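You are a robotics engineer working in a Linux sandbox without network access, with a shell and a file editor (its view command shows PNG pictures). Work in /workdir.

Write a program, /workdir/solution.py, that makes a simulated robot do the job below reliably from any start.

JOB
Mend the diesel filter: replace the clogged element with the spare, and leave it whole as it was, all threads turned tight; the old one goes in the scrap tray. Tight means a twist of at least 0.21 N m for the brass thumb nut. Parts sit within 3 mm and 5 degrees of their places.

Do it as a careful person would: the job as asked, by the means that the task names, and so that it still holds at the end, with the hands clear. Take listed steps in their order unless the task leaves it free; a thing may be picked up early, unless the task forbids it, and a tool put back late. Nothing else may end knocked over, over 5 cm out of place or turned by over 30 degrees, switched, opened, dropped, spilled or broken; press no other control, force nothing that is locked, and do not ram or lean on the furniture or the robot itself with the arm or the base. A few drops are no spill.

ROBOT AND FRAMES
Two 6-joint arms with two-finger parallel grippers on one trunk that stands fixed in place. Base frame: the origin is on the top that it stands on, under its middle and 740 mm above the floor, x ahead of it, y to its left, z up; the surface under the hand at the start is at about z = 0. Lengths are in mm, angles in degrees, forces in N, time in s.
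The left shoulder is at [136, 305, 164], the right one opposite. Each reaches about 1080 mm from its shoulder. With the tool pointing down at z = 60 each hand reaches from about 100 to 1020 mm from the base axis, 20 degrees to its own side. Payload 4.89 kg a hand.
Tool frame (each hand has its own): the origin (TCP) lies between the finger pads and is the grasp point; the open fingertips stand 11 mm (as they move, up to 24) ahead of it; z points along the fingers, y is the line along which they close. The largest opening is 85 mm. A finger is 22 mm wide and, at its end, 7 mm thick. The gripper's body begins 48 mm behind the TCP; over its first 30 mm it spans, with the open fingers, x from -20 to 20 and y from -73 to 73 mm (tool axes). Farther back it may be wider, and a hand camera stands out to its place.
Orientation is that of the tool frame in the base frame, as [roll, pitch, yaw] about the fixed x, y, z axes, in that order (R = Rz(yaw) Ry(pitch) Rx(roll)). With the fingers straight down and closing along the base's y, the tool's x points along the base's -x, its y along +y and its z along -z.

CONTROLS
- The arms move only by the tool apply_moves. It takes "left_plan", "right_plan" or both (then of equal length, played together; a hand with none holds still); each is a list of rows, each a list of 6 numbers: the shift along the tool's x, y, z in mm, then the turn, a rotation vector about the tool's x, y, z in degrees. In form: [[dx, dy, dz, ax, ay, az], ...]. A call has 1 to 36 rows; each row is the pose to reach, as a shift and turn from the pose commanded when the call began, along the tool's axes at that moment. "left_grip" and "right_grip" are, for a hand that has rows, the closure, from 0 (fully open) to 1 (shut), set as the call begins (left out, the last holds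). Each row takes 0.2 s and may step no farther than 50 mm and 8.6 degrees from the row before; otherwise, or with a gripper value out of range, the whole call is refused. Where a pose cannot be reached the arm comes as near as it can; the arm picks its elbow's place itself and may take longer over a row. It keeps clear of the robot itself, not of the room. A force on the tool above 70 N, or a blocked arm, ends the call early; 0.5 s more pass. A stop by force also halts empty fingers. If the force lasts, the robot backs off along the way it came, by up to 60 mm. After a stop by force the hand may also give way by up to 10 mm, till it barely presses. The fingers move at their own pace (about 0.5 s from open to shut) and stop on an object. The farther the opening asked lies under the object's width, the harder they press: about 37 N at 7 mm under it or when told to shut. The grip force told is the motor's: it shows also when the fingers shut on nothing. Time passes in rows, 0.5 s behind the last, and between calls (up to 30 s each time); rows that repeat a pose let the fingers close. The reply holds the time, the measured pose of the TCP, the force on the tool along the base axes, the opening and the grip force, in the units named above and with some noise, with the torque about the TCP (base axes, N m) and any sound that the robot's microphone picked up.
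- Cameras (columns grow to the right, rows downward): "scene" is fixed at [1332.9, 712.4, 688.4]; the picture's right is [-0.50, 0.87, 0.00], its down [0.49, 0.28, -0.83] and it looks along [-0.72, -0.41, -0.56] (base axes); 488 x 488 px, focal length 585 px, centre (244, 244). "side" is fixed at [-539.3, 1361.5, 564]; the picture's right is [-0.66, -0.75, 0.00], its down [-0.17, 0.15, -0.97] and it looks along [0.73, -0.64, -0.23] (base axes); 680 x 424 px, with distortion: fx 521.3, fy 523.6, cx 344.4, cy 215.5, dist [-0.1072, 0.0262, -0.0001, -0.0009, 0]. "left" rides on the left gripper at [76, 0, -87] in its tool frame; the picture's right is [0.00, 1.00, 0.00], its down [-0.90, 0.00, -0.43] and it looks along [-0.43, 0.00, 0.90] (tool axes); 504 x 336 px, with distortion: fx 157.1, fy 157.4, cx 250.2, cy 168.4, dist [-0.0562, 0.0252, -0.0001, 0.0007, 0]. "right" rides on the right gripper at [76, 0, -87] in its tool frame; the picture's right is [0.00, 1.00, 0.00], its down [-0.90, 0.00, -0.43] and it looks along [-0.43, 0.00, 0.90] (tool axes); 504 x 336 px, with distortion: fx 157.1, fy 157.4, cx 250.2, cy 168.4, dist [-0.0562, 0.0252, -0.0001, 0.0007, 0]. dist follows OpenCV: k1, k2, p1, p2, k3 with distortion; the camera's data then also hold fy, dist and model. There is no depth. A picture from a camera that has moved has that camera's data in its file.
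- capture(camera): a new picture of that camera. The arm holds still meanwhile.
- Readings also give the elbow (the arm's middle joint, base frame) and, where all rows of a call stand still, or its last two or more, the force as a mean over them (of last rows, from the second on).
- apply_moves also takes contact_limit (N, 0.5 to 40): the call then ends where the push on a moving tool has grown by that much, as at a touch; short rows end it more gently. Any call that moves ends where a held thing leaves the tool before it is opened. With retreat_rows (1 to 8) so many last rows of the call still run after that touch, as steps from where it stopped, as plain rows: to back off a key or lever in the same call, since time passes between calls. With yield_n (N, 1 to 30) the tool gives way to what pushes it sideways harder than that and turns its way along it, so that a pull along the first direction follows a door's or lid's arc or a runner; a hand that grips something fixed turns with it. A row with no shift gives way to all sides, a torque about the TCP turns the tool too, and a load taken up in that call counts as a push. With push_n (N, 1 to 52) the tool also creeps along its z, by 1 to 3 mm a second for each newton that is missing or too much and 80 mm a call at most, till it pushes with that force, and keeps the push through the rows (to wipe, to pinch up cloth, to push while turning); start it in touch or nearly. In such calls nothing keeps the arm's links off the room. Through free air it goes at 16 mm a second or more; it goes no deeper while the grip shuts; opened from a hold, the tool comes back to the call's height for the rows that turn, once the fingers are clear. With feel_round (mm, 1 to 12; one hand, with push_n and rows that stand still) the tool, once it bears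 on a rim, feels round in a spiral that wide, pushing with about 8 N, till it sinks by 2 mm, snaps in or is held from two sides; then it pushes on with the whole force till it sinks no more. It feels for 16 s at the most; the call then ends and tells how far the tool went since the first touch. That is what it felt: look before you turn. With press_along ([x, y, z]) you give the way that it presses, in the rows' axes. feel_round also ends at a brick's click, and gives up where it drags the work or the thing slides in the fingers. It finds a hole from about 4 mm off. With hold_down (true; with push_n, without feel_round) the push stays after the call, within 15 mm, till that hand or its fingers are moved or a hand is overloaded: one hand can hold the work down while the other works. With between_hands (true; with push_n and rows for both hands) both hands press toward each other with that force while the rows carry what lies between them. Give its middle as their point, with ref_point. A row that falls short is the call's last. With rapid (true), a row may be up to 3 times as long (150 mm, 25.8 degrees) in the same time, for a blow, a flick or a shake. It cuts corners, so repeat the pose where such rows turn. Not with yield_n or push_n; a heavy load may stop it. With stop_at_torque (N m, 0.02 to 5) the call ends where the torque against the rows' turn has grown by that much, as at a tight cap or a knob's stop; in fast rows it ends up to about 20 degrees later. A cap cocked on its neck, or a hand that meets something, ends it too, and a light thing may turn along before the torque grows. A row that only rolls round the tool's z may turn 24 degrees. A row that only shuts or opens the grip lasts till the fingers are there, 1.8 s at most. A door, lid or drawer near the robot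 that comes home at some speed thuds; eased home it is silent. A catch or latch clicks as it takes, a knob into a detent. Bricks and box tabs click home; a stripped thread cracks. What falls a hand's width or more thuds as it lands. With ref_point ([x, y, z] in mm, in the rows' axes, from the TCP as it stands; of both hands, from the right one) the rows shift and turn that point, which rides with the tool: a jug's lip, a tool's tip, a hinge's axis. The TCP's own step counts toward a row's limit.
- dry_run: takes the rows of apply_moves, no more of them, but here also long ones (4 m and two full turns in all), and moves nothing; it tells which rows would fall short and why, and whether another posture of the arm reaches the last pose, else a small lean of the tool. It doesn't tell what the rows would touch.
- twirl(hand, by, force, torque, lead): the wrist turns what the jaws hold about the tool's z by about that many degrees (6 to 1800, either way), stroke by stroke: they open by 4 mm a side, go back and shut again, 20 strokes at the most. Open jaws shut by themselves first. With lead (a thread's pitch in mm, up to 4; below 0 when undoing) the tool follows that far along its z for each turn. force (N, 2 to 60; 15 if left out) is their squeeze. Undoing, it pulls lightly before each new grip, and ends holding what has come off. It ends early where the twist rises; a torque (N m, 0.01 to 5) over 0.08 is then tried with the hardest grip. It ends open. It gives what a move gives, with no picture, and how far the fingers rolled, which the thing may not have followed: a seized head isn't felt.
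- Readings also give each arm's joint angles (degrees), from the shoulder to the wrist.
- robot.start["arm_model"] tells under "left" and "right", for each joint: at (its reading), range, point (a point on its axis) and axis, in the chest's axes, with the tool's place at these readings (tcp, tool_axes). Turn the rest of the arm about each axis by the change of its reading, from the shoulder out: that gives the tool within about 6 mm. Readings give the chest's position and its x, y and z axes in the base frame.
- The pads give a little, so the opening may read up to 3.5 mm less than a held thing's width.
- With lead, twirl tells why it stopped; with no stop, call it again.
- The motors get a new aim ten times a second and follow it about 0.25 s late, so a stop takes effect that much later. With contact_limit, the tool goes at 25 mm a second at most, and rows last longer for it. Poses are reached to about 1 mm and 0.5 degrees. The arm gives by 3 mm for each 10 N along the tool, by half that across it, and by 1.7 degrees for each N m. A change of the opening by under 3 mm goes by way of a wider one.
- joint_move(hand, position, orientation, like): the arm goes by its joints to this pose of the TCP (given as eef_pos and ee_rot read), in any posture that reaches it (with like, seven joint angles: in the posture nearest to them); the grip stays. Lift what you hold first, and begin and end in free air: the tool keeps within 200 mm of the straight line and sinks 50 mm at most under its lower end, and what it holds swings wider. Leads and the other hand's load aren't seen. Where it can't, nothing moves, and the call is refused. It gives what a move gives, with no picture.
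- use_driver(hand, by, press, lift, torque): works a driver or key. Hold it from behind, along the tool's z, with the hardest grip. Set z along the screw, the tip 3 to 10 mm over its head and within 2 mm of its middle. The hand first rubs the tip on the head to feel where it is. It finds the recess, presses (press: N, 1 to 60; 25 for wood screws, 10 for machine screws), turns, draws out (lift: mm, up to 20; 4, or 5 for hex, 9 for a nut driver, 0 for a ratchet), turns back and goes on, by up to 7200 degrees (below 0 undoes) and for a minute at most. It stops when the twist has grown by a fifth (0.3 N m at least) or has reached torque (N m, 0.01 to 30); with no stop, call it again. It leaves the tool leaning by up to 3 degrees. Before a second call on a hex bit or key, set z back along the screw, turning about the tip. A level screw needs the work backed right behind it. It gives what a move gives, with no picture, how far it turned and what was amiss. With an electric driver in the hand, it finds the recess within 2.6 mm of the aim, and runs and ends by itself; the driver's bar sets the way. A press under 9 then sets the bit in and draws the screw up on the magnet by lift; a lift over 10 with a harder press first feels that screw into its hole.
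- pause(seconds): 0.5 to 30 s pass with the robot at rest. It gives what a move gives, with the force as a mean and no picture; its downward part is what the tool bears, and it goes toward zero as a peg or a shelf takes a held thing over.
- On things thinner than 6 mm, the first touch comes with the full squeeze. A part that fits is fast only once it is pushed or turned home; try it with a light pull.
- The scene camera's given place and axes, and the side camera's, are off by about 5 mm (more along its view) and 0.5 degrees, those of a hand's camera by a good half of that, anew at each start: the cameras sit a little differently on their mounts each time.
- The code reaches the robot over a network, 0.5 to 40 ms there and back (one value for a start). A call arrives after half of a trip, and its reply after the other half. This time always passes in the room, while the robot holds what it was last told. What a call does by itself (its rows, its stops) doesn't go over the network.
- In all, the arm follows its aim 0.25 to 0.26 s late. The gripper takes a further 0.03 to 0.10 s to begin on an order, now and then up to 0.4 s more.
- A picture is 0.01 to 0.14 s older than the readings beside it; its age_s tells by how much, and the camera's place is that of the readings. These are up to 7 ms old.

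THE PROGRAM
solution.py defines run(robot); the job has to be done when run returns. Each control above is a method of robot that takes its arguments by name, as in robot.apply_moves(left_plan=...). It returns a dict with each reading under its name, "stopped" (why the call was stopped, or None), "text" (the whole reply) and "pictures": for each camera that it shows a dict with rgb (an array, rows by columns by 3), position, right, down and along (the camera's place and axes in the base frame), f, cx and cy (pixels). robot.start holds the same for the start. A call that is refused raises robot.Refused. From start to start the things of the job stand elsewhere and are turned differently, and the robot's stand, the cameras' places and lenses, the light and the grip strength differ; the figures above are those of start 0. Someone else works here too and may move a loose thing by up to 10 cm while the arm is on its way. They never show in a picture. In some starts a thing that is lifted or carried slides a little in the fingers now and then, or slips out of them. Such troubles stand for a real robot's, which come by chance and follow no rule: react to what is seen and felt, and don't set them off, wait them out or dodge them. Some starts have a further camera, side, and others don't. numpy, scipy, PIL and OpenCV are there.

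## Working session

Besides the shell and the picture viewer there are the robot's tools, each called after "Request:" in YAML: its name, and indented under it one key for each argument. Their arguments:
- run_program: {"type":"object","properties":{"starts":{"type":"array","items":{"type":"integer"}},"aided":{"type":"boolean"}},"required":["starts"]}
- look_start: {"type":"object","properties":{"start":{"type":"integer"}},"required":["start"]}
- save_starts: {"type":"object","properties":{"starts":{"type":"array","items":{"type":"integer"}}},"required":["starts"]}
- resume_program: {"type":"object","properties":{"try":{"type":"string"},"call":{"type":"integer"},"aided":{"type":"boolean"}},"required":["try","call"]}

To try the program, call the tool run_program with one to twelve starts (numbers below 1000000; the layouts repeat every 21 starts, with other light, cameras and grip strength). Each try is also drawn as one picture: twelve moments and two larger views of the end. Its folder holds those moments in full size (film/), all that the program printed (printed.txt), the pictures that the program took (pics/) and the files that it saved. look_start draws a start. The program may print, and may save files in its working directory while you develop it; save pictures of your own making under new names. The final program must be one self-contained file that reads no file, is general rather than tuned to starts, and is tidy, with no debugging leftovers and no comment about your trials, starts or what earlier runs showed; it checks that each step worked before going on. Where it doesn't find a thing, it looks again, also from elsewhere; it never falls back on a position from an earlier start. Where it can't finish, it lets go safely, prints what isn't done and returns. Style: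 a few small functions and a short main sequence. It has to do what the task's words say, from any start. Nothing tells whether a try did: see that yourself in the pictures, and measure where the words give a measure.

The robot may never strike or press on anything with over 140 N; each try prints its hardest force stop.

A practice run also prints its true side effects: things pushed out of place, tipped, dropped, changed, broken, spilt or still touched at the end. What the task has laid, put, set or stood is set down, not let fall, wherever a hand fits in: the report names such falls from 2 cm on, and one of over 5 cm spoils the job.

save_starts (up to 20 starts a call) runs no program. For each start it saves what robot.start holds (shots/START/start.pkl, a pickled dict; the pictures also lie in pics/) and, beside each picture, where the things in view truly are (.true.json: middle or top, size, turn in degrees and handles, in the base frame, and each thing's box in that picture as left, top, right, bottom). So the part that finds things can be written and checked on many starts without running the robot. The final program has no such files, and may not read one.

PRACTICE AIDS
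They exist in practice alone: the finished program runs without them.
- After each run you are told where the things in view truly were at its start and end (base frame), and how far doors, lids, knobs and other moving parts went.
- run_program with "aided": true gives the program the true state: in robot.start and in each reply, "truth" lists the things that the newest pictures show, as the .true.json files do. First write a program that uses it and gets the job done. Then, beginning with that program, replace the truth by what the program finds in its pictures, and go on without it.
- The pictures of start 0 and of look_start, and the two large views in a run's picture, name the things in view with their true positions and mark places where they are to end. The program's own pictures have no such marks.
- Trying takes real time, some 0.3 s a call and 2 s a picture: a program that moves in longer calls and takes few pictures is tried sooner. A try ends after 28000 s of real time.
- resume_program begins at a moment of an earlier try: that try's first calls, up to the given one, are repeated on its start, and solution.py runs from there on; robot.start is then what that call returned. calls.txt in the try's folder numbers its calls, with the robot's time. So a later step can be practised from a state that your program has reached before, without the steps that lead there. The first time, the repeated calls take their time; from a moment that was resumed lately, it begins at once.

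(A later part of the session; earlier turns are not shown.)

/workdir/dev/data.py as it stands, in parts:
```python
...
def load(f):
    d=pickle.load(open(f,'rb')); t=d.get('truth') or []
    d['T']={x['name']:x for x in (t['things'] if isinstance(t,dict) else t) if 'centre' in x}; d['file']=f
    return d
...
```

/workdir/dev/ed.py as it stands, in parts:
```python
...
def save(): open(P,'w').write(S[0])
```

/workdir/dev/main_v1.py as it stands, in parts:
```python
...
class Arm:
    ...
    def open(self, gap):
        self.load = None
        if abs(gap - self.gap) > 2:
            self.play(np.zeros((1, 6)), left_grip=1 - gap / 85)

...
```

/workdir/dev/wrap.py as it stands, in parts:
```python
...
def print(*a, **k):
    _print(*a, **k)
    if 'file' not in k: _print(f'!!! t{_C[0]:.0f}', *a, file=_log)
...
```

Request:
run_program:
  starts: [1019,1020,1021,1022,1023,1024,1025,1026,1027,1028,1029]

```text
start 1019: the program ran to its end; ended at 486 s after 353 calls; force stops 0; side effects: none; picture: runs/039_start1019/film.png
truly, at the start (base frame, mm): spare middle [969.0, 344.0, 32.0], turned -80.0 degrees; filter cover middle [830.0, 320.0, 76.0], turned -180.0 degrees; brass thumb nut middle [830.0, 320.0, 124.0], turned -180.0 degrees; scrap tray top [642.0, 354.0, 4.0], turned -10.0 degrees; model boat leaflet middle [469.0, -20.0, 133.0], turned -90.0 degrees; fuse box leaflet middle [820.0, -81.0, 133.0], turned 0.0 degrees; diesel filter leaflet middle [814.0, 134.0, 133.0], turned 179.0 degrees; cabin roof middle [322.0, -20.0, 21.0], turned -90.0 degrees; roof rest middle [322.0, -20.0, 6.0], turned -90.0 degrees; blue cabin middle [290.0, 390.0, 17.0], turned -90.0 degrees; large orange fuse middle [624.0, -265.0, 23.0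], turned -90.0 degrees; scrap tray middle [642.0, 354.0, 15.0], turned 170.0 degrees; red cabin middle [290.0, 280.0, 21.0], turned -90.0 degrees; large blue fuse middle [624.0, -305.0, 23.0], turned -90.0 degrees
truly, at the end (base frame, mm): spare middle [830.0, 321.0, 67.0], turned -65.0 degrees; filter cover middle [830.0, 320.0, 76.0], turned -179.0 degrees; brass thumb nut middle [830.0, 320.0, 123.0], turned 73.0 degrees; clogged element middle [645.0, 361.0, 36.0], turned 180.0 degrees; scrap tray top [642.0, 354.0, 4.0], turned -10.0 degrees; model boat leaflet middle [469.0, -20.0, 133.0], turned -90.0 degrees; diesel filter leaflet middle [814.0, 134.0, 133.0], turned 179.0 degrees; scrap tray middle [642.0, 354.0, 15.0], turned 170.0 degrees; fuse box leaflet middle [820.0, -81.0, 133.0], turned 0.0 degrees; cabin roof middle [322.0, -20.0, 21.0], turned -90.0 degrees; roof rest middle [322.0, -20.0, 6.0], turned -90.0 degrees; large orange fuse middle [624.0, -265.0, 23.0], turned -90.0 degrees; large blue fuse middle [624.0, -305.0, 23.0], turned -90.0 degrees
truly, parts that move: nutcracker lever turns from 0 (shut) to 76 (open) degrees: -0 at the start, -0 to -0 on the way, -0 at the end; kitchen scale tare button slides from 0 (shut) to 2 (open) mm: -0 at the start, -0 to -0 on the way, -0 at the end
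The thumb nut is on its seat and tight at 0.41 N m.

start 1020: the program ran to its end; ended at 659 s after 555 calls; force stops 0; side effects: diesel cover on the floor; picture: runs/039_start1020/film.png
truly, at the start (base frame, mm): spare middle [990.0, 375.0, 32.0], turned 41.0 degrees; filter cover middle [830.0, 320.0, 76.0], turned -180.0 degrees; brass thumb nut middle [830.0, 320.0, 124.0], turned -180.0 degrees; scrap tray top [620.0, 378.0, 4.0], turned -20.0 degrees; model boat leaflet middle [469.0, -20.0, 133.0], turned -90.0 degrees; fuse box leaflet middle [820.0, -81.0, 133.0], turned 0.0 degrees; scrap tray middle [620.0, 378.0, 15.0], turned 160.0 degrees; large orange fuse middle [624.0, -265.0, 23.0], turned -90.0 degrees; cabin roof middle [322.0, -20.0, 21.0], turned -90.0 degrees; large blue fuse middle [624.0, -305.0, 23.0], turned -90.0 degrees; black relay middle [570.0, -320.0, 26.0], turned 0.0 degrees; roof rest middle [322.0, -20.0, 6.0], turned -90.0 degrees; blue cabin middle [290.0, 390.0, 17.0], turned -90.0 degrees
truly, at the end (base frame, mm): spare middle [830.0, 319.0, 67.0], turned 35.0 degrees; pressure ring middle [829.0, 320.0, 105.0], turned 178.0 degrees; filter cover middle [899.0, 576.0, -710.0], turned -169.0 degrees; brass thumb nut middle [454.0, 282.0, 8.0], turned 103.0 degrees; clogged element middle [621.0, 375.0, 36.0], turned -180.0 degrees; scrap tray top [620.0, 378.0, 4.0], turned -20.0 degrees; model boat leaflet middle [469.0, -20.0, 133.0], turned -90.0 degrees; blue cabin middle [290.0, 390.0, 17.0], turned -90.0 degrees; scrap tray middle [620.0, 378.0, 15.0], turned 160.0 degrees; red cabin middle [290.0, 280.0, 21.0], turned -90.0 degrees; fuse box leaflet middle [820.0, -81.0, 133.0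], turned 0.0 degrees; large orange fuse middle [624.0, -265.0, 23.0], turned -90.0 degrees; cabin roof middle [322.0, -20.0, 21.0], turned -90.0 degrees; large blue fuse middle [624.0, -305.0, 23.0], turned -90.0 degrees; black relay middle [570.0, -320.0, 26.0], turned 0.0 degrees; roof rest middle [322.0, -20.0, 6.0], turned -90.0 degrees
truly, parts that move: nutcracker lever turns from 0 (shut) to 76 (open) degrees: -0 at the start, -0 to -0 on the way, -0 at the end; kitchen scale tare button slides from 0 (shut) to 2 (open) mm: -0 at the start, -0 to -0 on the way, -0 at the end
fit cover: it slipped out of the fingers
fit cover: it is nowhere to be seen
fit cover: it is nowhere to be seen
fit cover: it is nowhere to be seen
fit cover: it is nowhere to be seen
fit cover: it is nowhere to be seen
fit cover: it is nowhere to be seen
fit cover: it is nowhere to be seen
fit cover: it is nowhere to be seen
fit cover: it is nowhere to be seen
Not done: fit cover
Not done: screw down thumb nut

start 1021: the program ran to its end; ended at 501 s after 356 calls; force stops 0; side effects: none; picture: runs/039_start1021/film.png
truly, at the start (base frame, mm): spare middle [1025.0, 357.0, 32.0], turned -125.0 degrees; filter cover middle [830.0, 320.0, 76.0], turned -180.0 degrees; brass thumb nut middle [830.0, 320.0, 124.0], turned -180.0 degrees; scrap tray top [623.0, 355.0, 4.0], turned -1.0 degrees; model boat leaflet middle [469.0, -20.0, 133.0], turned -90.0 degrees; scrap tray middle [623.0, 355.0, 15.0], turned 179.0 degrees; cabin roof middle [322.0, -20.0, 21.0], turned -90.0 degrees; roof rest middle [322.0, -20.0, 6.0], turned -90.0 degrees
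truly, at the end (base frame, mm): spare middle [830.0, 321.0, 67.0], turned -125.0 degrees; filter cover middle [829.0, 320.0, 76.0], turned -180.0 degrees; brass thumb nut middle [830.0, 320.0, 123.0], turned 74.0 degrees; clogged element middle [624.0, 359.0, 36.0], turned 180.0 degrees; scrap tray top [623.0, 355.0, 4.0], turned -1.0 degrees; diesel filter leaflet middle [865.0, 134.0, 133.0], turned 179.0 degrees; model boat leaflet middle [469.0, -20.0, 133.0], turned -90.0 degrees; scrap tray middle [623.0, 355.0, 15.0], turned 179.0 degrees; cabin roof middle [322.0, -20.0, 21.0], turned -90.0 degrees; roof rest middle [322.0, -20.0, 6.0], turned -90.0 degrees
truly, parts that move: nutcracker lever turns from 0 (shut) to 76 (open) degrees: -0 at the start, -0 to -0 on the way, -0 at the end; candle drawer slides from 0 (shut) to 335 (open) mm: 0 at the start, 0 to 0 on the way, 0 at the end
The thumb nut is on its seat and tight at 0.40 N m.

start 1022: the program ran to its end; ended at 475 s after 332 calls; force stops 0; side effects: none; picture: runs/039_start1022/film.png
truly, at the start (base frame, mm): spare middle [894.0, 406.0, 32.0], turned 158.0 degrees; filter cover middle [830.0, 320.0, 76.0], turned -180.0 degrees; brass thumb nut middle [830.0, 320.0, 124.0], turned -180.0 degrees; scrap tray top [671.0, 380.0, 4.0], turned -7.0 degrees; model boat leaflet middle [469.0, -20.0, 133.0], turned -90.0 degrees; cabin roof middle [322.0, -20.0, 21.0], turned -90.0 degrees; model hull middle [205.0, -20.0, 26.0], turned -90.0 degrees; red cabin middle [290.0, 280.0, 21.0], turned -90.0 degrees
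truly, at the end (base frame, mm): spare middle [830.0, 319.0, 67.0], turned 159.0 degrees; filter cover middle [831.0, 321.0, 76.0], turned -180.0 degrees; brass thumb nut middle [830.0, 320.0, 123.0], turned 77.0 degrees; clogged element middle [673.0, 378.0, 36.0], turned 180.0 degrees; scrap tray top [671.0, 380.0, 4.0], turned -7.0 degrees; model boat leaflet middle [469.0, -20.0, 133.0], turned -90.0 degrees; diesel filter leaflet middle [851.0, 139.0, 133.0], turned 178.0 degrees; cabin roof middle [322.0, -20.0, 21.0], turned -90.0 degrees; scrap tray middle [671.0, 380.0, 15.0], turned 173.0 degrees; model hull middle [205.0, -20.0, 26.0], turned -90.0 degrees; red cabin middle [290.0, 280.0, 21.0], turned -90.0 degrees
truly, parts that move: nutcracker lever turns from 0 (shut) to 76 (open) degrees: -0 at the start, -0 to -0 on the way, -0 at the end
The thumb nut is on its seat and tight at 0.35 N m.

start 1023: the program ran to its end; ended at 510 s after 352 calls; force stops 0; side effects: none; picture: runs/039_start1023/film.png
truly, at the start (base frame, mm): spare middle [859.0, 431.0, 32.0], turned -94.0 degrees; filter cover middle [830.0, 320.0, 76.0], turned -180.0 degrees; brass thumb nut middle [830.0, 320.0, 124.0], turned -180.0 degrees; scrap tray top [686.0, 367.0, 4.0], turned 8.0 degrees; model boat leaflet middle [469.0, -20.0, 133.0], turned -90.0 degrees; fuse box leaflet middle [820.0, -81.0, 133.0], turned 0.0 degrees; blue cabin middle [290.0, 390.0, 17.0], turned -90.0 degrees; diesel filter leaflet middle [810.0, 134.0, 133.0], turned -178.0 degrees; large orange fuse middle [624.0, -265.0, 23.0], turned -90.0 degrees; cabin roof middle [322.0, -20.0, 21.0], turned -90.0 degrees; scrap tray middle [686.0, 367.0, 15.0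], turned -172.0 degrees; roof rest middle [322.0, -20.0, 6.0], turned -90.0 degrees; large blue fuse middle [624.0, -305.0, 23.0], turned -90.0 degrees; black relay middle [570.0, -320.0, 26.0], turned 0.0 degrees
truly, at the end (base frame, mm): spare middle [829.0, 320.0, 67.0], turned -94.0 degrees; filter cover middle [830.0, 320.0, 76.0], turned 179.0 degrees; brass thumb nut middle [830.0, 320.0, 123.0], turned 76.0 degrees; clogged element middle [683.0, 365.0, 36.0], turned 180.0 degrees; scrap tray top [686.0, 367.0, 4.0], turned 8.0 degrees; diesel filter leaflet middle [810.0, 134.0, 133.0], turned -178.0 degrees; model boat leaflet middle [469.0, -20.0, 133.0], turned -90.0 degrees; scrap tray middle [686.0, 367.0, 15.0], turned -172.0 degrees; fuse box leaflet middle [820.0, -81.0, 133.0], turned 0.0 degrees; large orange fuse middle [624.0, -265.0, 23.0], turned -90.0 degrees; cabin roof middle [322.0, -20.0, 21.0], turned -90.0 degrees; roof rest middle [322.0, -20.0, 6.0], turned -90.0 degrees; large blue fuse middle [624.0, -305.0, 23.0], turned -90.0 degrees; black relay middle [570.0, -320.0, 26.0], turned 0.0 degrees
The thumb nut is on its seat and tight at 0.42 N m.

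start 1024: the program ran to its end; ended at 504 s after 357 calls; force stops 0; side effects: none; picture: runs/039_start1024/film.png
truly, at the start (base frame, mm): spare middle [912.0, 416.0, 32.0], turned 147.0 degrees; filter cover middle [830.0, 320.0, 76.0], turned -180.0 degrees; brass thumb nut middle [830.0, 320.0, 124.0], turned -180.0 degrees; scrap tray top [673.0, 383.0, 4.0], turned -19.0 degrees; model boat leaflet middle [469.0, -20.0, 133.0], turned -90.0 degrees; fuse box leaflet middle [820.0, -81.0, 133.0], turned 0.0 degrees; blue cabin middle [290.0, 390.0, 17.0], turned -90.0 degrees; large orange fuse middle [624.0, -265.0, 23.0], turned -90.0 degrees; cabin roof middle [322.0, -20.0, 21.0], turned -90.0 degrees; roof rest middle [322.0, -20.0, 6.0], turned -90.0 degrees; diesel filter leaflet middle [820.0, 144.0, 133.0], turned -180.0 degrees; large blue fuse middle [624.0, -305.0, 23.0], turned -90.0 degrees; red cabin middle [290.0, 280.0, 21.0], turned -90.0 degrees; scrap tray middle [673.0, 383.0, 15.0], turned 161.0 degrees
truly, at the end (base frame, mm): spare middle [830.0, 320.0, 67.0], turned 147.0 degrees; filter cover middle [829.0, 319.0, 76.0], turned 179.0 degrees; brass thumb nut middle [830.0, 320.0, 123.0], turned 74.0 degrees; clogged element middle [668.0, 383.0, 36.0], turned -180.0 degrees; scrap tray top [673.0, 383.0, 4.0], turned -19.0 degrees; model boat leaflet middle [469.0, -20.0, 133.0], turned -90.0 degrees; diesel filter leaflet middle [820.0, 144.0, 133.0], turned -180.0 degrees; scrap tray middle [673.0, 383.0, 15.0], turned 161.0 degrees; fuse box leaflet middle [820.0, -81.0, 133.0], turned 0.0 degrees; large orange fuse middle [624.0, -265.0, 23.0], turned -90.0 degrees; cabin roof middle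 [322.0, -20.0, 21.0], turned -90.0 degrees; roof rest middle [322.0, -20.0, 6.0], turned -90.0 degrees; large blue fuse middle [624.0, -305.0, 23.0], turned -90.0 degrees
truly, parts that move: nutcracker lever turns from 0 (shut) to 76 (open) degrees: -0 at the start, -0 to -0 on the way, -0 at the end
The thumb nut is on its seat and tight at 0.45 N m.

start 1025: the program ran to its end; ended at 484 s after 352 calls; force stops 0; side effects: none; picture: runs/039_start1025/film.png
truly, at the start (base frame, mm): spare middle [953.0, 277.0, 32.0], turned 83.0 degrees; filter cover middle [830.0, 320.0, 76.0], turned -180.0 degrees; brass thumb nut middle [830.0, 320.0, 124.0], turned -180.0 degrees; scrap tray top [680.0, 366.0, 4.0], turned -29.0 degrees; model boat leaflet middle [469.0, -20.0, 133.0], turned -90.0 degrees; fuse box leaflet middle [820.0, -81.0, 133.0], turned 0.0 degrees; large orange fuse middle [624.0, -265.0, 23.0], turned -90.0 degrees; cabin roof middle [322.0, -20.0, 21.0], turned -90.0 degrees; roof rest middle [322.0, -20.0, 6.0], turned -90.0 degrees; large blue fuse middle [624.0, -305.0, 23.0], turned -90.0 degrees; black relay middle [570.0, -320.0, 26.0], turned 0.0 degrees; diesel filter leaflet middle [840.0, 131.0, 133.0], turned 180.0 degrees; blue cabin middle [290.0, 390.0, 17.0], turned -90.0 degrees; red cabin middle [290.0, 280.0, 21.0], turned -90.0 degrees
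truly, at the end (base frame, mm): spare middle [830.0, 320.0, 67.0], turned 128.0 degrees; filter cover middle [829.0, 320.0, 76.0], turned -174.0 degrees; brass thumb nut middle [830.0, 320.0, 123.0], turned 75.0 degrees; clogged element middle [679.0, 367.0, 36.0], turned 180.0 degrees; scrap tray top [680.0, 366.0, 4.0], turned -29.0 degrees; model boat leaflet middle [469.0, -20.0, 133.0], turned -90.0 degrees; diesel filter leaflet middle [840.0, 131.0, 133.0], turned 180.0 degrees; scrap tray middle [680.0, 366.0, 15.0], turned 151.0 degrees; fuse box leaflet middle [820.0, -81.0, 133.0], turned 0.0 degrees; large orange fuse middle [624.0, -265.0, 23.0], turned -90.0 degrees; cabin roof middle [322.0, -20.0, 21.0], turned -90.0 degrees; roof rest middle [322.0, -20.0, 6.0], turned -90.0 degrees; large blue fuse middle [624.0, -305.0, 23.0], turned -90.0 degrees; black relay middle [570.0, -320.0, 26.0], turned 0.0 degrees
truly, parts that move: nutcracker lever turns from 0 (shut) to 76 (open) degrees: -0 at the start, -0 to -0 on the way, -0 at the end
The thumb nut is on its seat and tight at 0.35 N m.

start 1026: the program ran to its end; ended at 524 s after 390 calls; force stops 0; side effects: none; picture: runs/039_start1026/film.png
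truly, at the start (base frame, mm): spare middle [842.0, 442.0, 32.0], turned 116.0 degrees; filter cover middle [830.0, 320.0, 76.0], turned -180.0 degrees; brass thumb nut middle [830.0, 320.0, 124.0], turned -180.0 degrees; scrap tray top [625.0, 338.0, 4.0], turned -19.0 degrees; model boat leaflet middle [469.0, -20.0, 133.0], turned -90.0 degrees; blue cabin middle [290.0, 390.0, 17.0], turned -90.0 degrees; fuse box leaflet middle [820.0, -81.0, 133.0], turned 0.0 degrees; red cabin middle [290.0, 280.0, 21.0], turned -90.0 degrees; diesel filter leaflet middle [835.0, 136.0, 133.0], turned 179.0 degrees; cabin roof middle [322.0, -20.0, 21.0], turned -90.0 degrees; roof rest middle [322.0, -20.0, 6.0], turned -90.0 degrees; large orange fuse middle [624.0, -265.0, 23.0], turned -90.0 degrees; scrap tray middle [625.0, 338.0, 15.0], turned 161.0 degrees; large blue fuse middle [624.0, -305.0, 23.0], turned -90.0 degrees; black relay middle [570.0, -320.0, 26.0], turned 0.0 degrees
truly, at the end (base frame, mm): spare middle [830.0, 320.0, 67.0], turned 116.0 degrees; filter cover middle [831.0, 320.0, 76.0], turned -180.0 degrees; brass thumb nut middle [830.0, 320.0, 123.0], turned 75.0 degrees; clogged element middle [622.0, 344.0, 36.0], turned 180.0 degrees; scrap tray top [625.0, 338.0, 4.0], turned -19.0 degrees; model boat leaflet middle [469.0, -20.0, 133.0], turned -90.0 degrees; diesel filter leaflet middle [835.0, 136.0, 133.0], turned 179.0 degrees; scrap tray middle [625.0, 338.0, 15.0], turned 161.0 degrees; fuse box leaflet middle [820.0, -81.0, 133.0], turned 0.0 degrees; cabin roof middle [322.0, -20.0, 21.0], turned -90.0 degrees; roof rest middle [322.0, -20.0, 6.0], turned -90.0 degrees; large orange fuse middle [624.0, -265.0, 23.0], turned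 -90.0 degrees; large blue fuse middle [624.0, -305.0, 23.0], turned -90.0 degrees; black relay middle [570.0, -320.0, 26.0], turned 0.0 degrees
truly, parts that move: nutcracker lever turns from 0 (shut) to 76 (open) degrees: -0 at the start, -0 to -0 on the way, -0 at the end
The thumb nut is on its seat and tight at 0.35 N m.

start 1027: the program ran to its end; ended at 488 s after 344 calls; force stops 0; side effects: none; picture: runs/039_start1027/film.png
truly, at the start (base frame, mm): spare middle [908.0, 428.0, 32.0], turned -100.0 degrees; filter cover middle [830.0, 320.0, 76.0], turned -180.0 degrees; brass thumb nut middle [830.0, 320.0, 124.0], turned -180.0 degrees; scrap tray top [676.0, 387.0, 4.0], turned -24.0 degrees; model boat leaflet middle [469.0, -20.0, 133.0], turned -90.0 degrees; blue cabin middle [290.0, 390.0, 17.0], turned -90.0 degrees; fuse box leaflet middle [820.0, -81.0, 133.0], turned 0.0 degrees; red cabin middle [290.0, 280.0, 21.0], turned -90.0 degrees; cabin roof middle [322.0, -20.0, 21.0], turned -90.0 degrees; roof rest middle [322.0, -20.0, 6.0], turned -90.0 degrees; diesel filter leaflet middle [857.0, 142.0, 133.0], turned 179.0 degrees; large orange fuse middle [624.0, -265.0, 23.0], turned -90.0 degrees; scrap tray middle [676.0, 387.0, 15.0], turned 156.0 degrees
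truly, at the end (base frame, mm): spare middle [830.0, 320.0, 67.0], turned -99.0 degrees; filter cover middle [830.0, 321.0, 76.0], turned 165.0 degrees; brass thumb nut middle [830.0, 320.0, 123.0], turned 76.0 degrees; clogged element middle [678.0, 384.0, 36.0], turned 180.0 degrees; scrap tray top [676.0, 387.0, 4.0], turned -24.0 degrees; model boat leaflet middle [469.0, -20.0, 133.0], turned -90.0 degrees; diesel filter leaflet middle [857.0, 142.0, 133.0], turned 179.0 degrees; scrap tray middle [676.0, 387.0, 15.0], turned 156.0 degrees; fuse box leaflet middle [820.0, -81.0, 133.0], turned 0.0 degrees; cabin roof middle [322.0, -20.0, 21.0], turned -90.0 degrees; roof rest middle [322.0, -20.0, 6.0], turned -90.0 degrees; large orange fuse middle [624.0, -265.0, 23.0], turned -90.0 degrees
truly, parts that move: nutcracker lever turns from 0 (shut) to 76 (open) degrees: -0 at the start, -0 to -0 on the way, -0 at the end
The thumb nut is on its seat and tight at 0.40 N m.

start 1028: the program ran to its end; ended at 495 s after 353 calls; force stops 0; side effects: none; picture: runs/039_start1028/film.png
truly, at the start (base frame, mm): spare middle [996.0, 389.0, 32.0], turned 56.0 degrees; filter cover middle [830.0, 320.0, 76.0], turned -180.0 degrees; brass thumb nut middle [830.0, 320.0, 124.0], turned -180.0 degrees; scrap tray top [613.0, 348.0, 4.0], turned 5.0 degrees; model boat leaflet middle [469.0, -20.0, 133.0], turned -90.0 degrees; fuse box leaflet middle [820.0, -81.0, 133.0], turned 0.0 degrees; large orange fuse middle [624.0, -265.0, 23.0], turned -90.0 degrees; blue cabin middle [290.0, 390.0, 17.0], turned -90.0 degrees; cabin roof middle [322.0, -20.0, 21.0], turned -90.0 degrees; scrap tray middle [613.0, 348.0, 15.0],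 turned -175.0 degrees; roof rest middle [322.0, -20.0, 6.0], turned -90.0 degrees; diesel filter leaflet middle [840.0, 131.0, 133.0], turned 180.0 degrees; red cabin middle [290.0, 280.0, 21.0], turned -90.0 degrees; large blue fuse middle [624.0, -305.0, 23.0], turned -90.0 degrees
truly, at the end (base frame, mm): spare middle [830.0, 320.0, 67.0], turned 56.0 degrees; filter cover middle [831.0, 320.0, 76.0], turned -180.0 degrees; brass thumb nut middle [830.0, 320.0, 123.0], turned 74.0 degrees; clogged element middle [614.0, 353.0, 36.0], turned 179.0 degrees; scrap tray top [613.0, 348.0, 4.0], turned 5.0 degrees; model boat leaflet middle [469.0, -20.0, 133.0], turned -90.0 degrees; diesel filter leaflet middle [840.0, 131.0, 133.0], turned 180.0 degrees; fuse box leaflet middle [820.0, -81.0, 133.0], turned 0.0 degrees; scrap tray middle [613.0, 348.0, 15.0], turned -175.0 degrees; large orange fuse middle [624.0, -265.0, 23.0], turned -90.0 degrees; cabin roof middle [322.0, -20.0, 21.0], turned -90.0 degrees; roof rest middle [322.0, -20.0, 6.0], turned -90.0 degrees; large blue fuse middle [624.0, -305.0, 23.0], turned -90.0 degrees
truly, parts that move: nutcracker lever turns from 0 (shut) to 76 (open) degrees: -0 at the start, -0 to -0 on the way, -0 at the end; kitchen scale tare button slides from 0 (shut) to 2 (open) mm: -0 at the start, -0 to -0 on the way, -0 at the end; candle drawer slides from 0 (shut) to 335 (open) mm: 0 at the start, 0 to 0 on the way, 0 at the end
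The thumb nut is on its seat and tight at 0.41 N m.

start 1029: the program ran to its end; ended at 466 s after 328 calls; force stops 0; side effects: none; picture: runs/039_start1029/film.png
truly, at the start (base frame, mm): spare middle [940.0, 355.0, 32.0], turned 54.0 degrees; filter cover middle [830.0, 320.0, 76.0], turned -180.0 degrees; brass thumb nut middle [830.0, 320.0, 124.0], turned -180.0 degrees; scrap tray top [694.0, 372.0, 4.0], turned -7.0 degrees; model boat leaflet middle [469.0, -20.0, 133.0], turned -90.0 degrees; blue cabin middle [290.0, 390.0, 17.0], turned -90.0 degrees; fuse box leaflet middle [820.0, -81.0, 133.0], turned 0.0 degrees; red cabin middle [290.0, 280.0, 21.0], turned -90.0 degrees; diesel filter leaflet middle [831.0, 143.0, 133.0], turned 180.0 degrees; cabin roof middle [322.0, -20.0, 21.0], turned -90.0 degrees; roof rest middle [322.0, -20.0, 6.0], turned -90.0 degrees; scrap tray middle [694.0, 372.0, 15.0], turned 173.0 degrees; large orange fuse middle [624.0, -265.0, 23.0], turned -90.0 degrees
truly, at the end (base frame, mm): spare middle [830.0, 320.0, 67.0], turned 54.0 degrees; filter cover middle [829.0, 321.0, 76.0], turned -180.0 degrees; brass thumb nut middle [830.0, 320.0, 123.0], turned 75.0 degrees; clogged element middle [689.0, 370.0, 36.0], turned -180.0 degrees; scrap tray top [694.0, 372.0, 4.0], turned -7.0 degrees; model boat leaflet middle [469.0, -20.0, 133.0], turned -90.0 degrees; diesel filter leaflet middle [831.0, 143.0, 133.0], turned 180.0 degrees; scrap tray middle [694.0, 372.0, 15.0], turned 173.0 degrees; fuse box leaflet middle [820.0, -81.0, 133.0], turned 0.0 degrees; cabin roof middle [322.0, -20.0, 21.0], turned -90.0 degrees; roof rest middle [322.0, -20.0, 6.0], turned -90.0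 degrees; large orange fuse middle [624.0, -265.0, 23.0], turned -90.0 degrees
truly, parts that move: nutcracker lever turns from 0 (shut) to 76 (open) degrees: -0 at the start, -0 to -0 on the way, -0 at the end
The thumb nut is on its seat and tight at 0.38 N m.
```

View /workdir/runs/039_start1020/film.png

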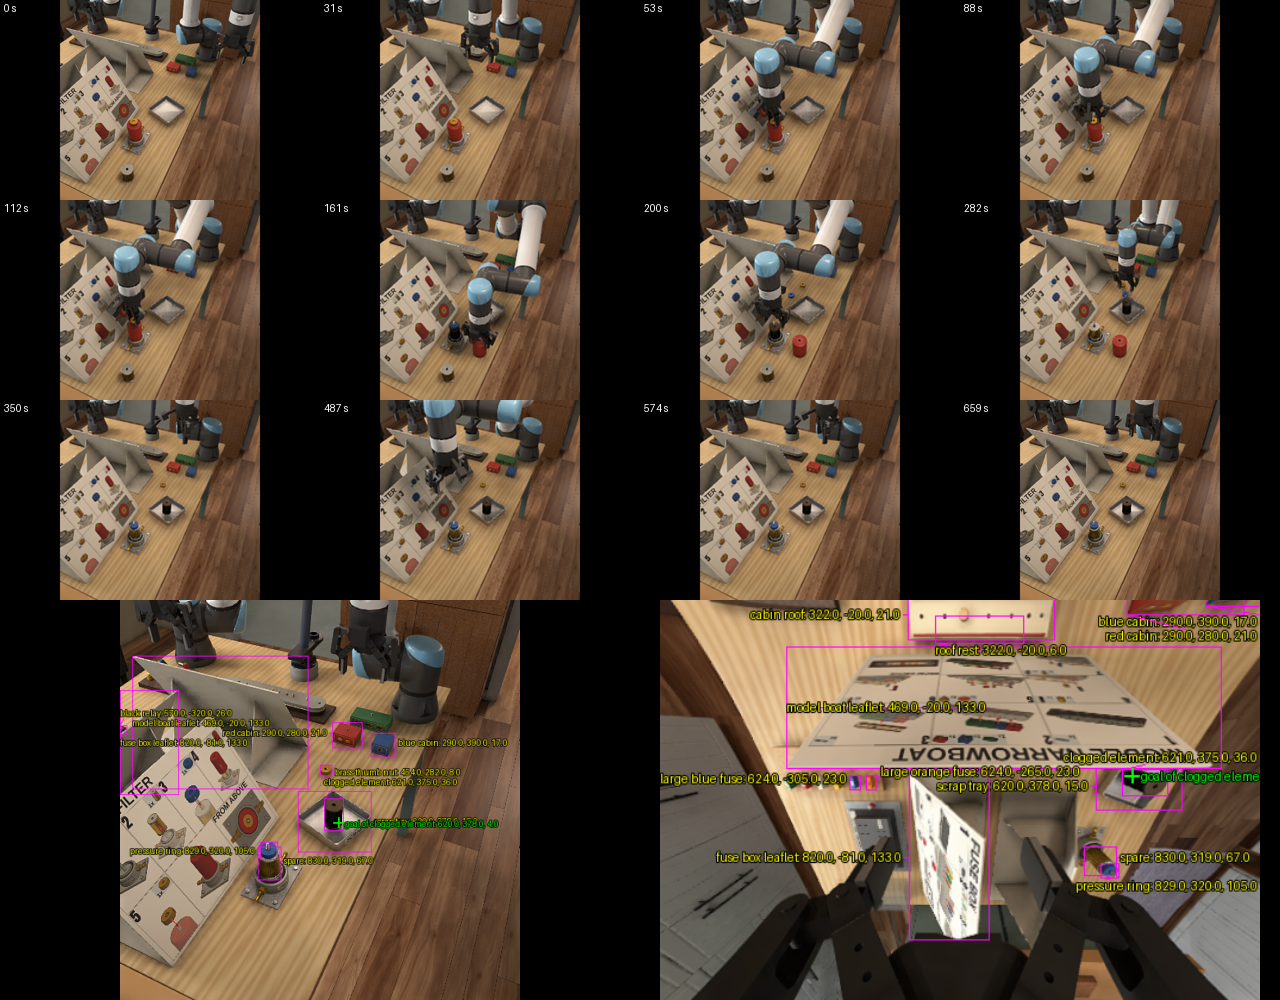

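View /workdir/runs/039_start1029/film.png

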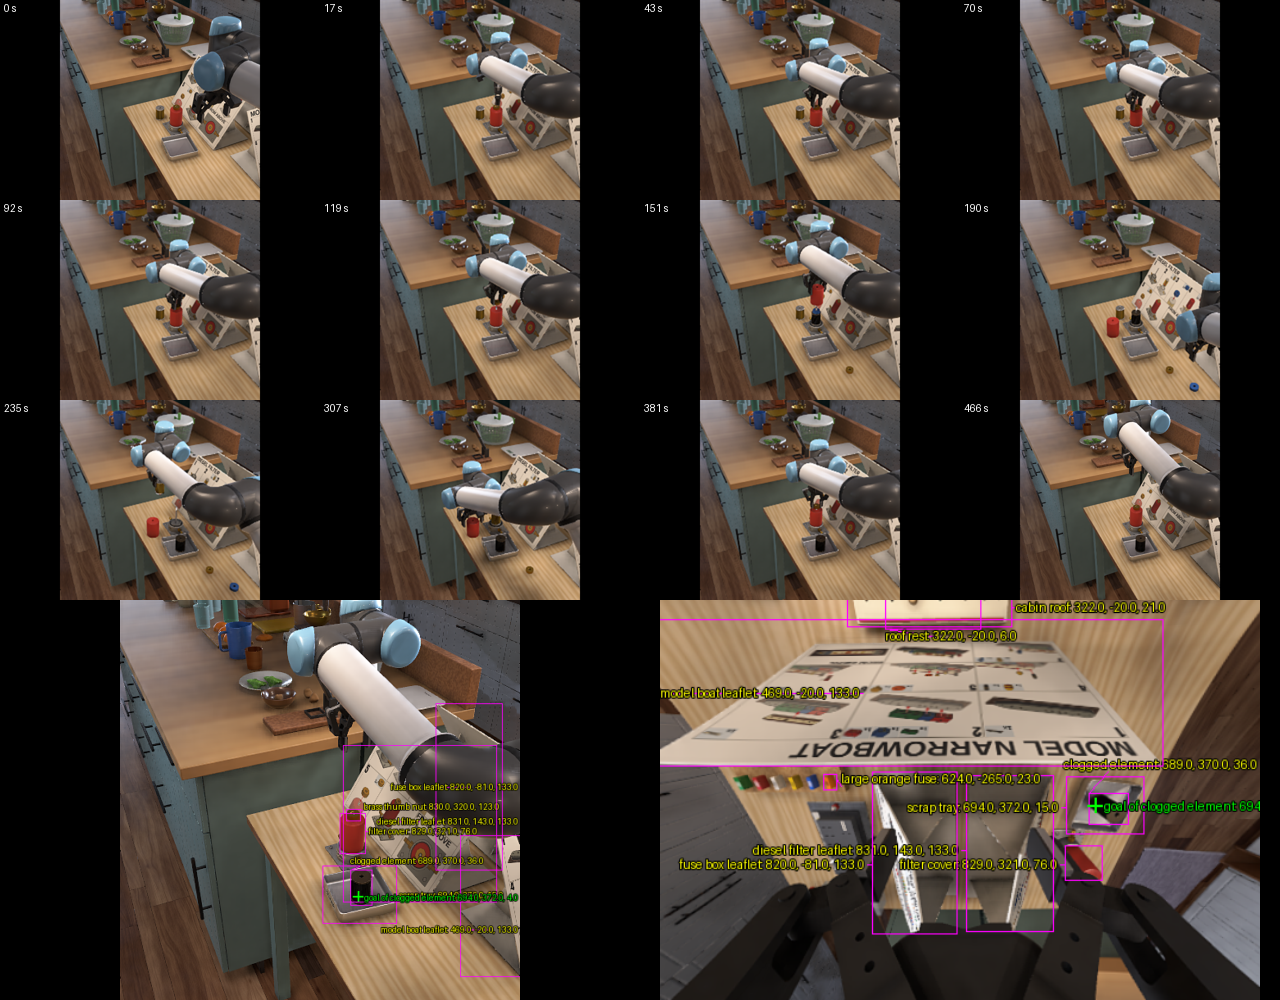

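```bash
cd /workdir/runs/039_start1020 && ls; ls pics | wc -l; head -c 1500 calls.txt; echo; wc -l calls.txt; cat printed.txt
```

```text
calls.txt
film
film.png
pics
printed.txt
solution.py
336
1 0.1 s capture
2 0.2 s capture
3 5.1 s apply_moves
4 5.8 s apply_moves
5 5.8 s capture
6 7.5 s apply_moves
7 7.5 s capture
8 10.3 s apply_moves
9 10.3 s capture
10 11.3 s apply_moves
11 12.6 s apply_moves
12 13.3 s apply_moves
13 13.3 s capture
14 15.1 s apply_moves
15 15.1 s capture
16 16.8 s apply_moves
17 16.8 s capture
18 19.2 s apply_moves
19 20.2 s apply_moves
20 21.7 s apply_moves
21 22.4 s apply_moves
22 22.4 s capture
23 24.1 s apply_moves
24 24.1 s capture
25 26.9 s apply_moves
26 26.9 s capture
27 30.8 s apply_moves
28 30.8 s capture
29 32.3 s apply_moves
30 32.3 s capture
31 36.7 s apply_moves
32 39.0 s apply_moves
33 39.0 s capture
34 40.0 s apply_moves
35 42.1 s apply_moves
36 42.8 s apply_moves
37 43.7 s apply_moves
38 45.8 s apply_moves
39 47.3 s apply_moves
40 48.2 s apply_moves
41 51.8 s apply_moves
42 52.7 s apply_moves
43 53.6 s apply_moves
44 57.1 s apply_moves
45 58.0 s apply_moves
46 61.6 s apply_moves
47 62.6 s apply_moves
48 63.5 s apply_moves
49 67.0 s apply_moves
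50 67.9 s apply_moves
51 71.4 s apply_moves
52 72.5 s apply_moves
53 73.4 s apply_moves
54 76.9 s apply_moves
55 77.8 s apply_moves
56 81.3 s apply_moves
57 82.3 s apply_moves
58 83.2 s apply_moves
59 86.7 s apply_moves
60 87.7 s apply_moves
61 91.2 s apply_moves
62 92.2 s apply_moves
63 93.1 s apply_moves
64 96.6 s apply_moves
65 97.5 s apply_moves
66 101.0 s apply_moves
67 102.1 s apply_moves
68 103.0 s apply_moves
69 106.5 s apply_moves
70 107.2 s apply_moves
71 107.9 s apply_moves
72 1
555 calls.txt
fit cover: it slipped out of the fingers
fit cover: it is nowhere to be seen
fit cover: it is nowhere to be seen
fit cover: it is nowhere to be seen
fit cover: it is nowhere to be seen
fit cover: it is nowhere to be seen
fit cover: it is nowhere to be seen
fit cover: it is nowhere to be seen
fit cover: it is nowhere to be seen
fit cover: it is nowhere to be seen
Not done: fit cover
Not done: screw down thumb nut
```

```bash
cd /workdir/runs/039_start1020 && ls film; awk '$2>290 && $2<345' calls.txt | tr '\n' ';'; echo; ls pics | grep png | tr '\n' ' ' | head -c 3500; echo; cat /workdir/dev/drops.py; cat /workdir/dev/wrap.py
```

```text
00_0s.png
01_31s.png
02_53s.png
03_88s.png
04_112s.png
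05_161s.png
06_200s.png
07_282s.png
08_350s.png
09_487s.png
10_574s.png
11_659s.png
217 290.9 s apply_moves;218 290.9 s capture;219 292.4 s apply_moves;220 293.1 s apply_moves;221 293.9 s apply_moves;222 296.0 s apply_moves;223 297.1 s apply_moves;224 298.9 s apply_moves;225 299.8 s apply_moves;226 300.7 s apply_moves;227 301.4 s apply_moves;228 301.4 s capture;229 302.4 s apply_moves;230 305.2 s apply_moves;231 305.9 s apply_moves;232 307.1 s apply_moves;233 308.2 s apply_moves;234 309.3 s apply_moves;235 309.3 s capture;236 310.7 s dry_run;237 311.6 s apply_moves;238 312.3 s apply_moves;239 313.4 s apply_moves;240 313.4 s capture;241 316.4 s apply_moves;242 317.1 s apply_moves;243 318.2 s apply_moves;244 319.1 s apply_moves;245 319.2 s dry_run;246 320.7 s apply_moves;247 322.0 s apply_moves;248 323.1 s apply_moves;249 323.8 s apply_moves;250 324.6 s apply_moves;251 324.6 s capture;252 325.3 s apply_moves;253 325.3 s capture;254 326.2 s apply_moves;255 327.1 s apply_moves;256 327.8 s apply_moves;257 327.9 s capture;258 329.7 s apply_moves;259 329.7 s capture;260 332.4 s apply_moves;261 332.4 s capture;262 335.1 s apply_moves;263 335.8 s apply_moves;264 335.8 s capture;265 337.5 s apply_moves;266 337.5 s capture;267 339.2 s apply_moves;268 339.2 s capture;269 342.7 s apply_moves;270 343.4 s apply_moves;271 343.4 s capture;
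000_left.png 000_right.png 000_scene.png 000_side.png 001_left.png 002_scene.png 006_left.png 008_left.png 010_left.png 015_left.png 017_left.png 020_left.png 026_left.png 028_left.png 030_left.png 033_left.png 035_left.png 039_left.png 100_left.png 107_left.png 112_left.png 129_left.png 136_left.png 139_left.png 151_left.png 158_left.png 163_left.png 175_left.png 176_left.png 184_left.png 188_left.png 196_left.png 204_left.png 218_left.png 225_left.png 233_left.png 237_left.png 245_left.png 253_left.png 264_left.png 271_left.png 277_left.png 288_left.png 290_left.png 294_left.png 296_left.png 299_left.png 302_left.png 304_left.png 306_left.png 309_left.png 311_left.png 313_left.png 317_left.png 319_left.png 321_left.png 324_left.png 326_left.png 330_left.png 332_left.png 334_left.png 338_left.png 340_left.png 342_left.png 345_left.png 347_left.png 349_left.png 352_left.png 354_left.png 357_left.png 360_left.png 362_left.png 366_left.png 368_left.png 370_left.png 373_left.png 375_left.png 378_left.png 381_left.png 383_left.png 385_left.png 388_left.png 390_left.png 392_left.png 396_left.png 398_left.png 402_left.png 404_left.png 406_left.png 409_left.png 411_left.png 413_left.png 416_left.png 418_left.png 420_left.png 424_left.png 426_left.png 428_left.png 431_left.png 433_left.png 437_left.png 439_left.png 441_left.png 444_left.png 446_left.png 449_left.png 452_left.png 454_left.png 456_left.png 459_left.png 461_left.png 463_left.png 466_left.png 468_left.png 472_left.png 475_left.png 477_left.png 480_left.png 482_left.png 484_left.png 487_left.png 489_left.png 491_left.png 494_left.png 496_left.png 498_left.png 502_left.png 504_left.png 508_left.png 510_left.png 512_left.png 515_left.png 517_left.png 519_left.png 522_left.png 524_left.png 526_left.png 530_left.png 532_left.png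 534_left.png 537_left.png 539_left.png 543_left.png 545_left.png 547_left.png 550_left.png 552_left.png 554_left.png 557_left.png 560_left.png 562_left.png 565_left.png 567_left.png 569_left.png 572_left.png 574_left.png 578_left.png 580_left.png 582_left.png 585_left.png 587_left.png 589_left.png 593_left.png 595_left.png 597_left.png 600_left.png 602_left.png 604_left.png 
"""one line per loss of a part: where it was let go, where it came to lie, mishaps that followed"""
import sys,re,glob
for f in sorted(glob.glob(f'/workdir/runs/{sys.argv[1]}_*/log.txt')):
    L=[l for l in open(f) if not l.startswith('      c')]; out=[]; want=None
    for l in L:
        if l.startswith('!!!'):
            m=re.match(r'!!! (t\d+) DROP (\w+).* at \[(\d+)\S* (\d+)\S* (\d+)',l)
            if m: out.append(f"\n  {m[1]} {m[2]} @{m[3]},{m[4]},{m[5]}"); want='drop'; continue
            if 'slipped' in l:
                if want!='drop': out.append(f"\n  {l.split()[1]} REAL {l.split()[3]}")
                want='seen'
            elif 'KNOCK' in l: out.append(('\n  ' if 'KNOCK ' in l and 'failed' not in l else ' | ')+l[4:].rstrip()[:60]); want='seen' if 'KNOCKED' in l else None
            else: out.append(' | '+l.split(' ',2)[1]+l.split(':',1)[1].rstrip()[:34])
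        elif want=='seen' and 'TRUE' in l:
            m=re.search(r'TRUE (\[.*?\]) tilt (\S+)',l); out.append(f" -> {m[1].replace('.0','').replace(' ','')} {m[2].replace('.0','')}°"); want=None
        elif 'Error' in l or 'Traceback' in l: out.append(' '+l)
    print(f.split('/')[-2],''.join(out))


# ---- development logging
import pickle, sys, time, traceback
_run, _N, _T = run, [0], {}
_TRUE = {NUT: 'brass thumb nut', COVER: 'filter cover', RING: 'pressure ring', CLOGGED: 'clogged element', SPARE: 'spare'}
_log = open('log.txt', 'w', buffering=1)
def _r(x):
    if isinstance(x, Part): return x.name.split()[0]
    if isinstance(x, (tuple, list)): return '(' + ' '.join(_r(y) for y in x) + ')'
    if isinstance(x, np.ndarray): return '[' + ' '.join(f'{v:.1f}' for v in x.ravel()[:8]) + ']'
    if isinstance(x, (float, np.floating)): return f'{x:.2f}'
    return str(x) if isinstance(x, (int, bool, str, type(None), np.integer, np.bool_)) else ''
def _spy(owner, name, truth=False):
    f = getattr(owner, name) if owner else globals()[name]
    def g(*a, **k):
        out = f(*a, **k); parts = [x for x in a if isinstance(x, Part)] or [_B[0].arm.load]
        t = _T.get(_TRUE.get(parts[0])) if truth else None
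        tt = '' if not t else f" TRUE {t['centre']} tilt {t['tilt']} rel {_r((np.array(t['centre']) - _B[0].arm.position) @ _B[0].arm.axes)}"
        print(f"{_N[0]:3d} t{_C[0]:.0f} {name} {_r(parts[0]) if parts[0] else ''} -> {_r(out)}{tt}", file=_log); return out
    g.__name__ = name
    setattr(owner, name, g) if owner else globals().__setitem__(name, g)
_B, _C = [None], [0]
_init = Bench.__init__
def _init2(self, robot): _init(self, robot); _B[0] = self
Bench.__init__ = _init2
for _n in ('search',): _spy(Bench, _n, True)
for _n in ('free_spot', 'best_heading'): _spy(Bench, _n)
for _n in ('find_slide', 'feel_on_stud', 'spot', 'propped_pose'): _spy(None, _n, True)
for _n in ('calibrate', 'find_tray', 'enter', 'wood_tint'): _spy(None, _n)
class _Robot:
    def __init__(s, r): s.r, s.start, s.Refused, s.k = r, r.start, r.Refused, 0
    def __getattr__(s, n): return getattr(s.r, n)
    def capture(s, camera):
        r = s.r.capture(camera=camera); s.k += 1; _N[0] += 1; t = r.get('truth') or []
        _T.clear(); _T.update({x['name']: x for x in (t['things'] if isinstance(t, dict) else t)})
        b = _B[0]; a = b.arm
        pickle.dump(dict(pic=r['pictures'][camera], p=a.position, R=a.axes, gap=a.gap, truth=r.get('truth'), call=s.k, load=a.load and a.load.name,
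                         state={k: (v if k not in ('places', 'axes') else {p.name: q for p, q in v.items()}) for k, v in vars(b).items() if k not in ('arm', 'room', 'skyline', 'unsure', 'earlier')}), open(f'{_N[0]:03d}.pkl', 'wb'))
        if b.room is not None and 'saved' not in vars(s): s.saved = pickle.dump((b.room, b.skyline), open('chart.pkl', 'wb'))
        return r
    def apply_moves(s, **k):
        r = s.r.apply_moves(**k); s.k += 1; _C[0] = r['clock']; o = {a: b for a, b in k.items() if a not in ('left_plan', 'press_along')}
        print(f"      c{s.k} t{r['clock']:.1f} n{len(k['left_plan'])} {_r(np.array(k['left_plan'][-1]))} {o or ''} at {_r(np.array(r['left_eef_pos']))} F{_r(np.array(r['left_ft_force']))} Tz {r['left_ft_torque'][2]} gap {r['left_finger_gap']}/{r['left_grip_force']} {(r['stopped'] or '')[:75]} {r.get('sound') or ''}", file=_log)
        return r
_print = print
def print(*a, **k):
    _print(*a, **k)
    if 'file' not in k: _print(f'!!! t{_C[0]:.0f}', *a, file=_log)
def run(robot):
    try: _run(_Robot(robot))
    except Exception: traceback.print_exc(file=_log); raise
```

```bash
cd /workdir/runs/039_start1020 && python3 - <<'E'
import json,glob,re
from PIL import Image, ImageDraw
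fs=[f for f in sorted(glob.glob('pics/*_left.png')) if 225<=int(f[5:8])<=312]
ims=[]
for f in fs:
    j=json.load(open(f[:-4]+'.json'))
    print(f, {k:(v if not isinstance(v,list) else [round(x,2) for x in v]) for k,v in j.items() if k in('position','along','down')})
    im=Image.open(f).convert('RGB'); ImageDraw.Draw(im).text((4,4),f,fill=(255,255,0)); ims.append(im)
ims=ims[5:14]
W=Image.new('RGB',(504*3,336*3))
for i,im in enumerate(ims): W.paste(im,(504*(i%3),336*(i//3)))
W.save('/tmp/m.png')
E
```

```text
pics/225_left.png {'position': [472.8, 258.3, 266.4], 'down': [0.9, -0.0, 0.43], 'along': [0.43, 0.0, -0.9]}
pics/233_left.png {'position': [483.4, 259.7, 154.8], 'down': [0.94, 0.0, 0.35], 'along': [0.35, -0.0, -0.94]}
pics/237_left.png {'position': [473.3, 259.1, 266.2], 'down': [0.9, 0.0, 0.43], 'along': [0.43, 0.0, -0.9]}
pics/245_left.png {'position': [437.0, 324.2, 148.1], 'down': [0.9, -0.0, 0.43], 'along': [0.43, 0.0, -0.9]}
pics/253_left.png {'position': [753.6, 320.4, 269.7], 'down': [0.9, -0.0, 0.43], 'along': [0.43, 0.0, -0.9]}
pics/264_left.png {'position': [752.7, 321.6, 267.7], 'down': [0.9, 0.0, 0.44], 'along': [0.44, -0.0, -0.9]}
pics/271_left.png {'position': [762.1, 437.0, 327.8], 'down': [0.91, 0.0, 0.43], 'along': [0.43, -0.0, -0.91]}
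pics/277_left.png {'position': [762.1, 435.5, 213.1], 'down': [0.91, 0.0, 0.42], 'along': [0.42, -0.0, -0.91]}
pics/288_left.png {'position': [754.5, 319.4, 328.7], 'down': [0.9, -0.0, 0.43], 'along': [0.43, 0.0, -0.9]}
pics/290_left.png {'position': [754.4, 319.4, 328.7], 'down': [0.9, -0.0, 0.43], 'along': [0.43, 0.0, -0.9]}
pics/294_left.png {'position': [754.1, 316.4, 408.3], 'down': [0.9, 0.04, 0.43], 'along': [0.43, 0.02, -0.9]}
pics/296_left.png {'position': [867.1, 386.7, 407.4], 'down': [-0.41, -0.8, 0.43], 'along': [-0.21, -0.38, -0.9]}
pics/299_left.png {'position': [872.6, 255.4, 407.3], 'down': [-0.49, 0.76, 0.43], 'along': [-0.24, 0.36, -0.9]}
pics/302_left.png {'position': [872.1, 256.2, 407.3], 'down': [-0.49, 0.76, 0.43], 'along': [-0.24, 0.36, -0.9]}
pics/304_left.png {'position': [754.9, 316.9, 407.6], 'down': [0.9, 0.04, 0.42], 'along': [0.42, 0.02, -0.91]}
pics/306_left.png {'position': [866.7, 387.1, 407.9], 'down': [-0.42, -0.8, 0.43], 'along': [-0.21, -0.38, -0.9]}
pics/309_left.png {'position': [674.3, 413.9, 408.7], 'down': [-0.37, -0.82, 0.43], 'along': [-0.18, -0.39, -0.9]}
pics/311_left.png {'position': [567.1, 336.2, 409.5], 'down': [0.9, 0.1, 0.42], 'along': [0.42, 0.05, -0.91]}
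```

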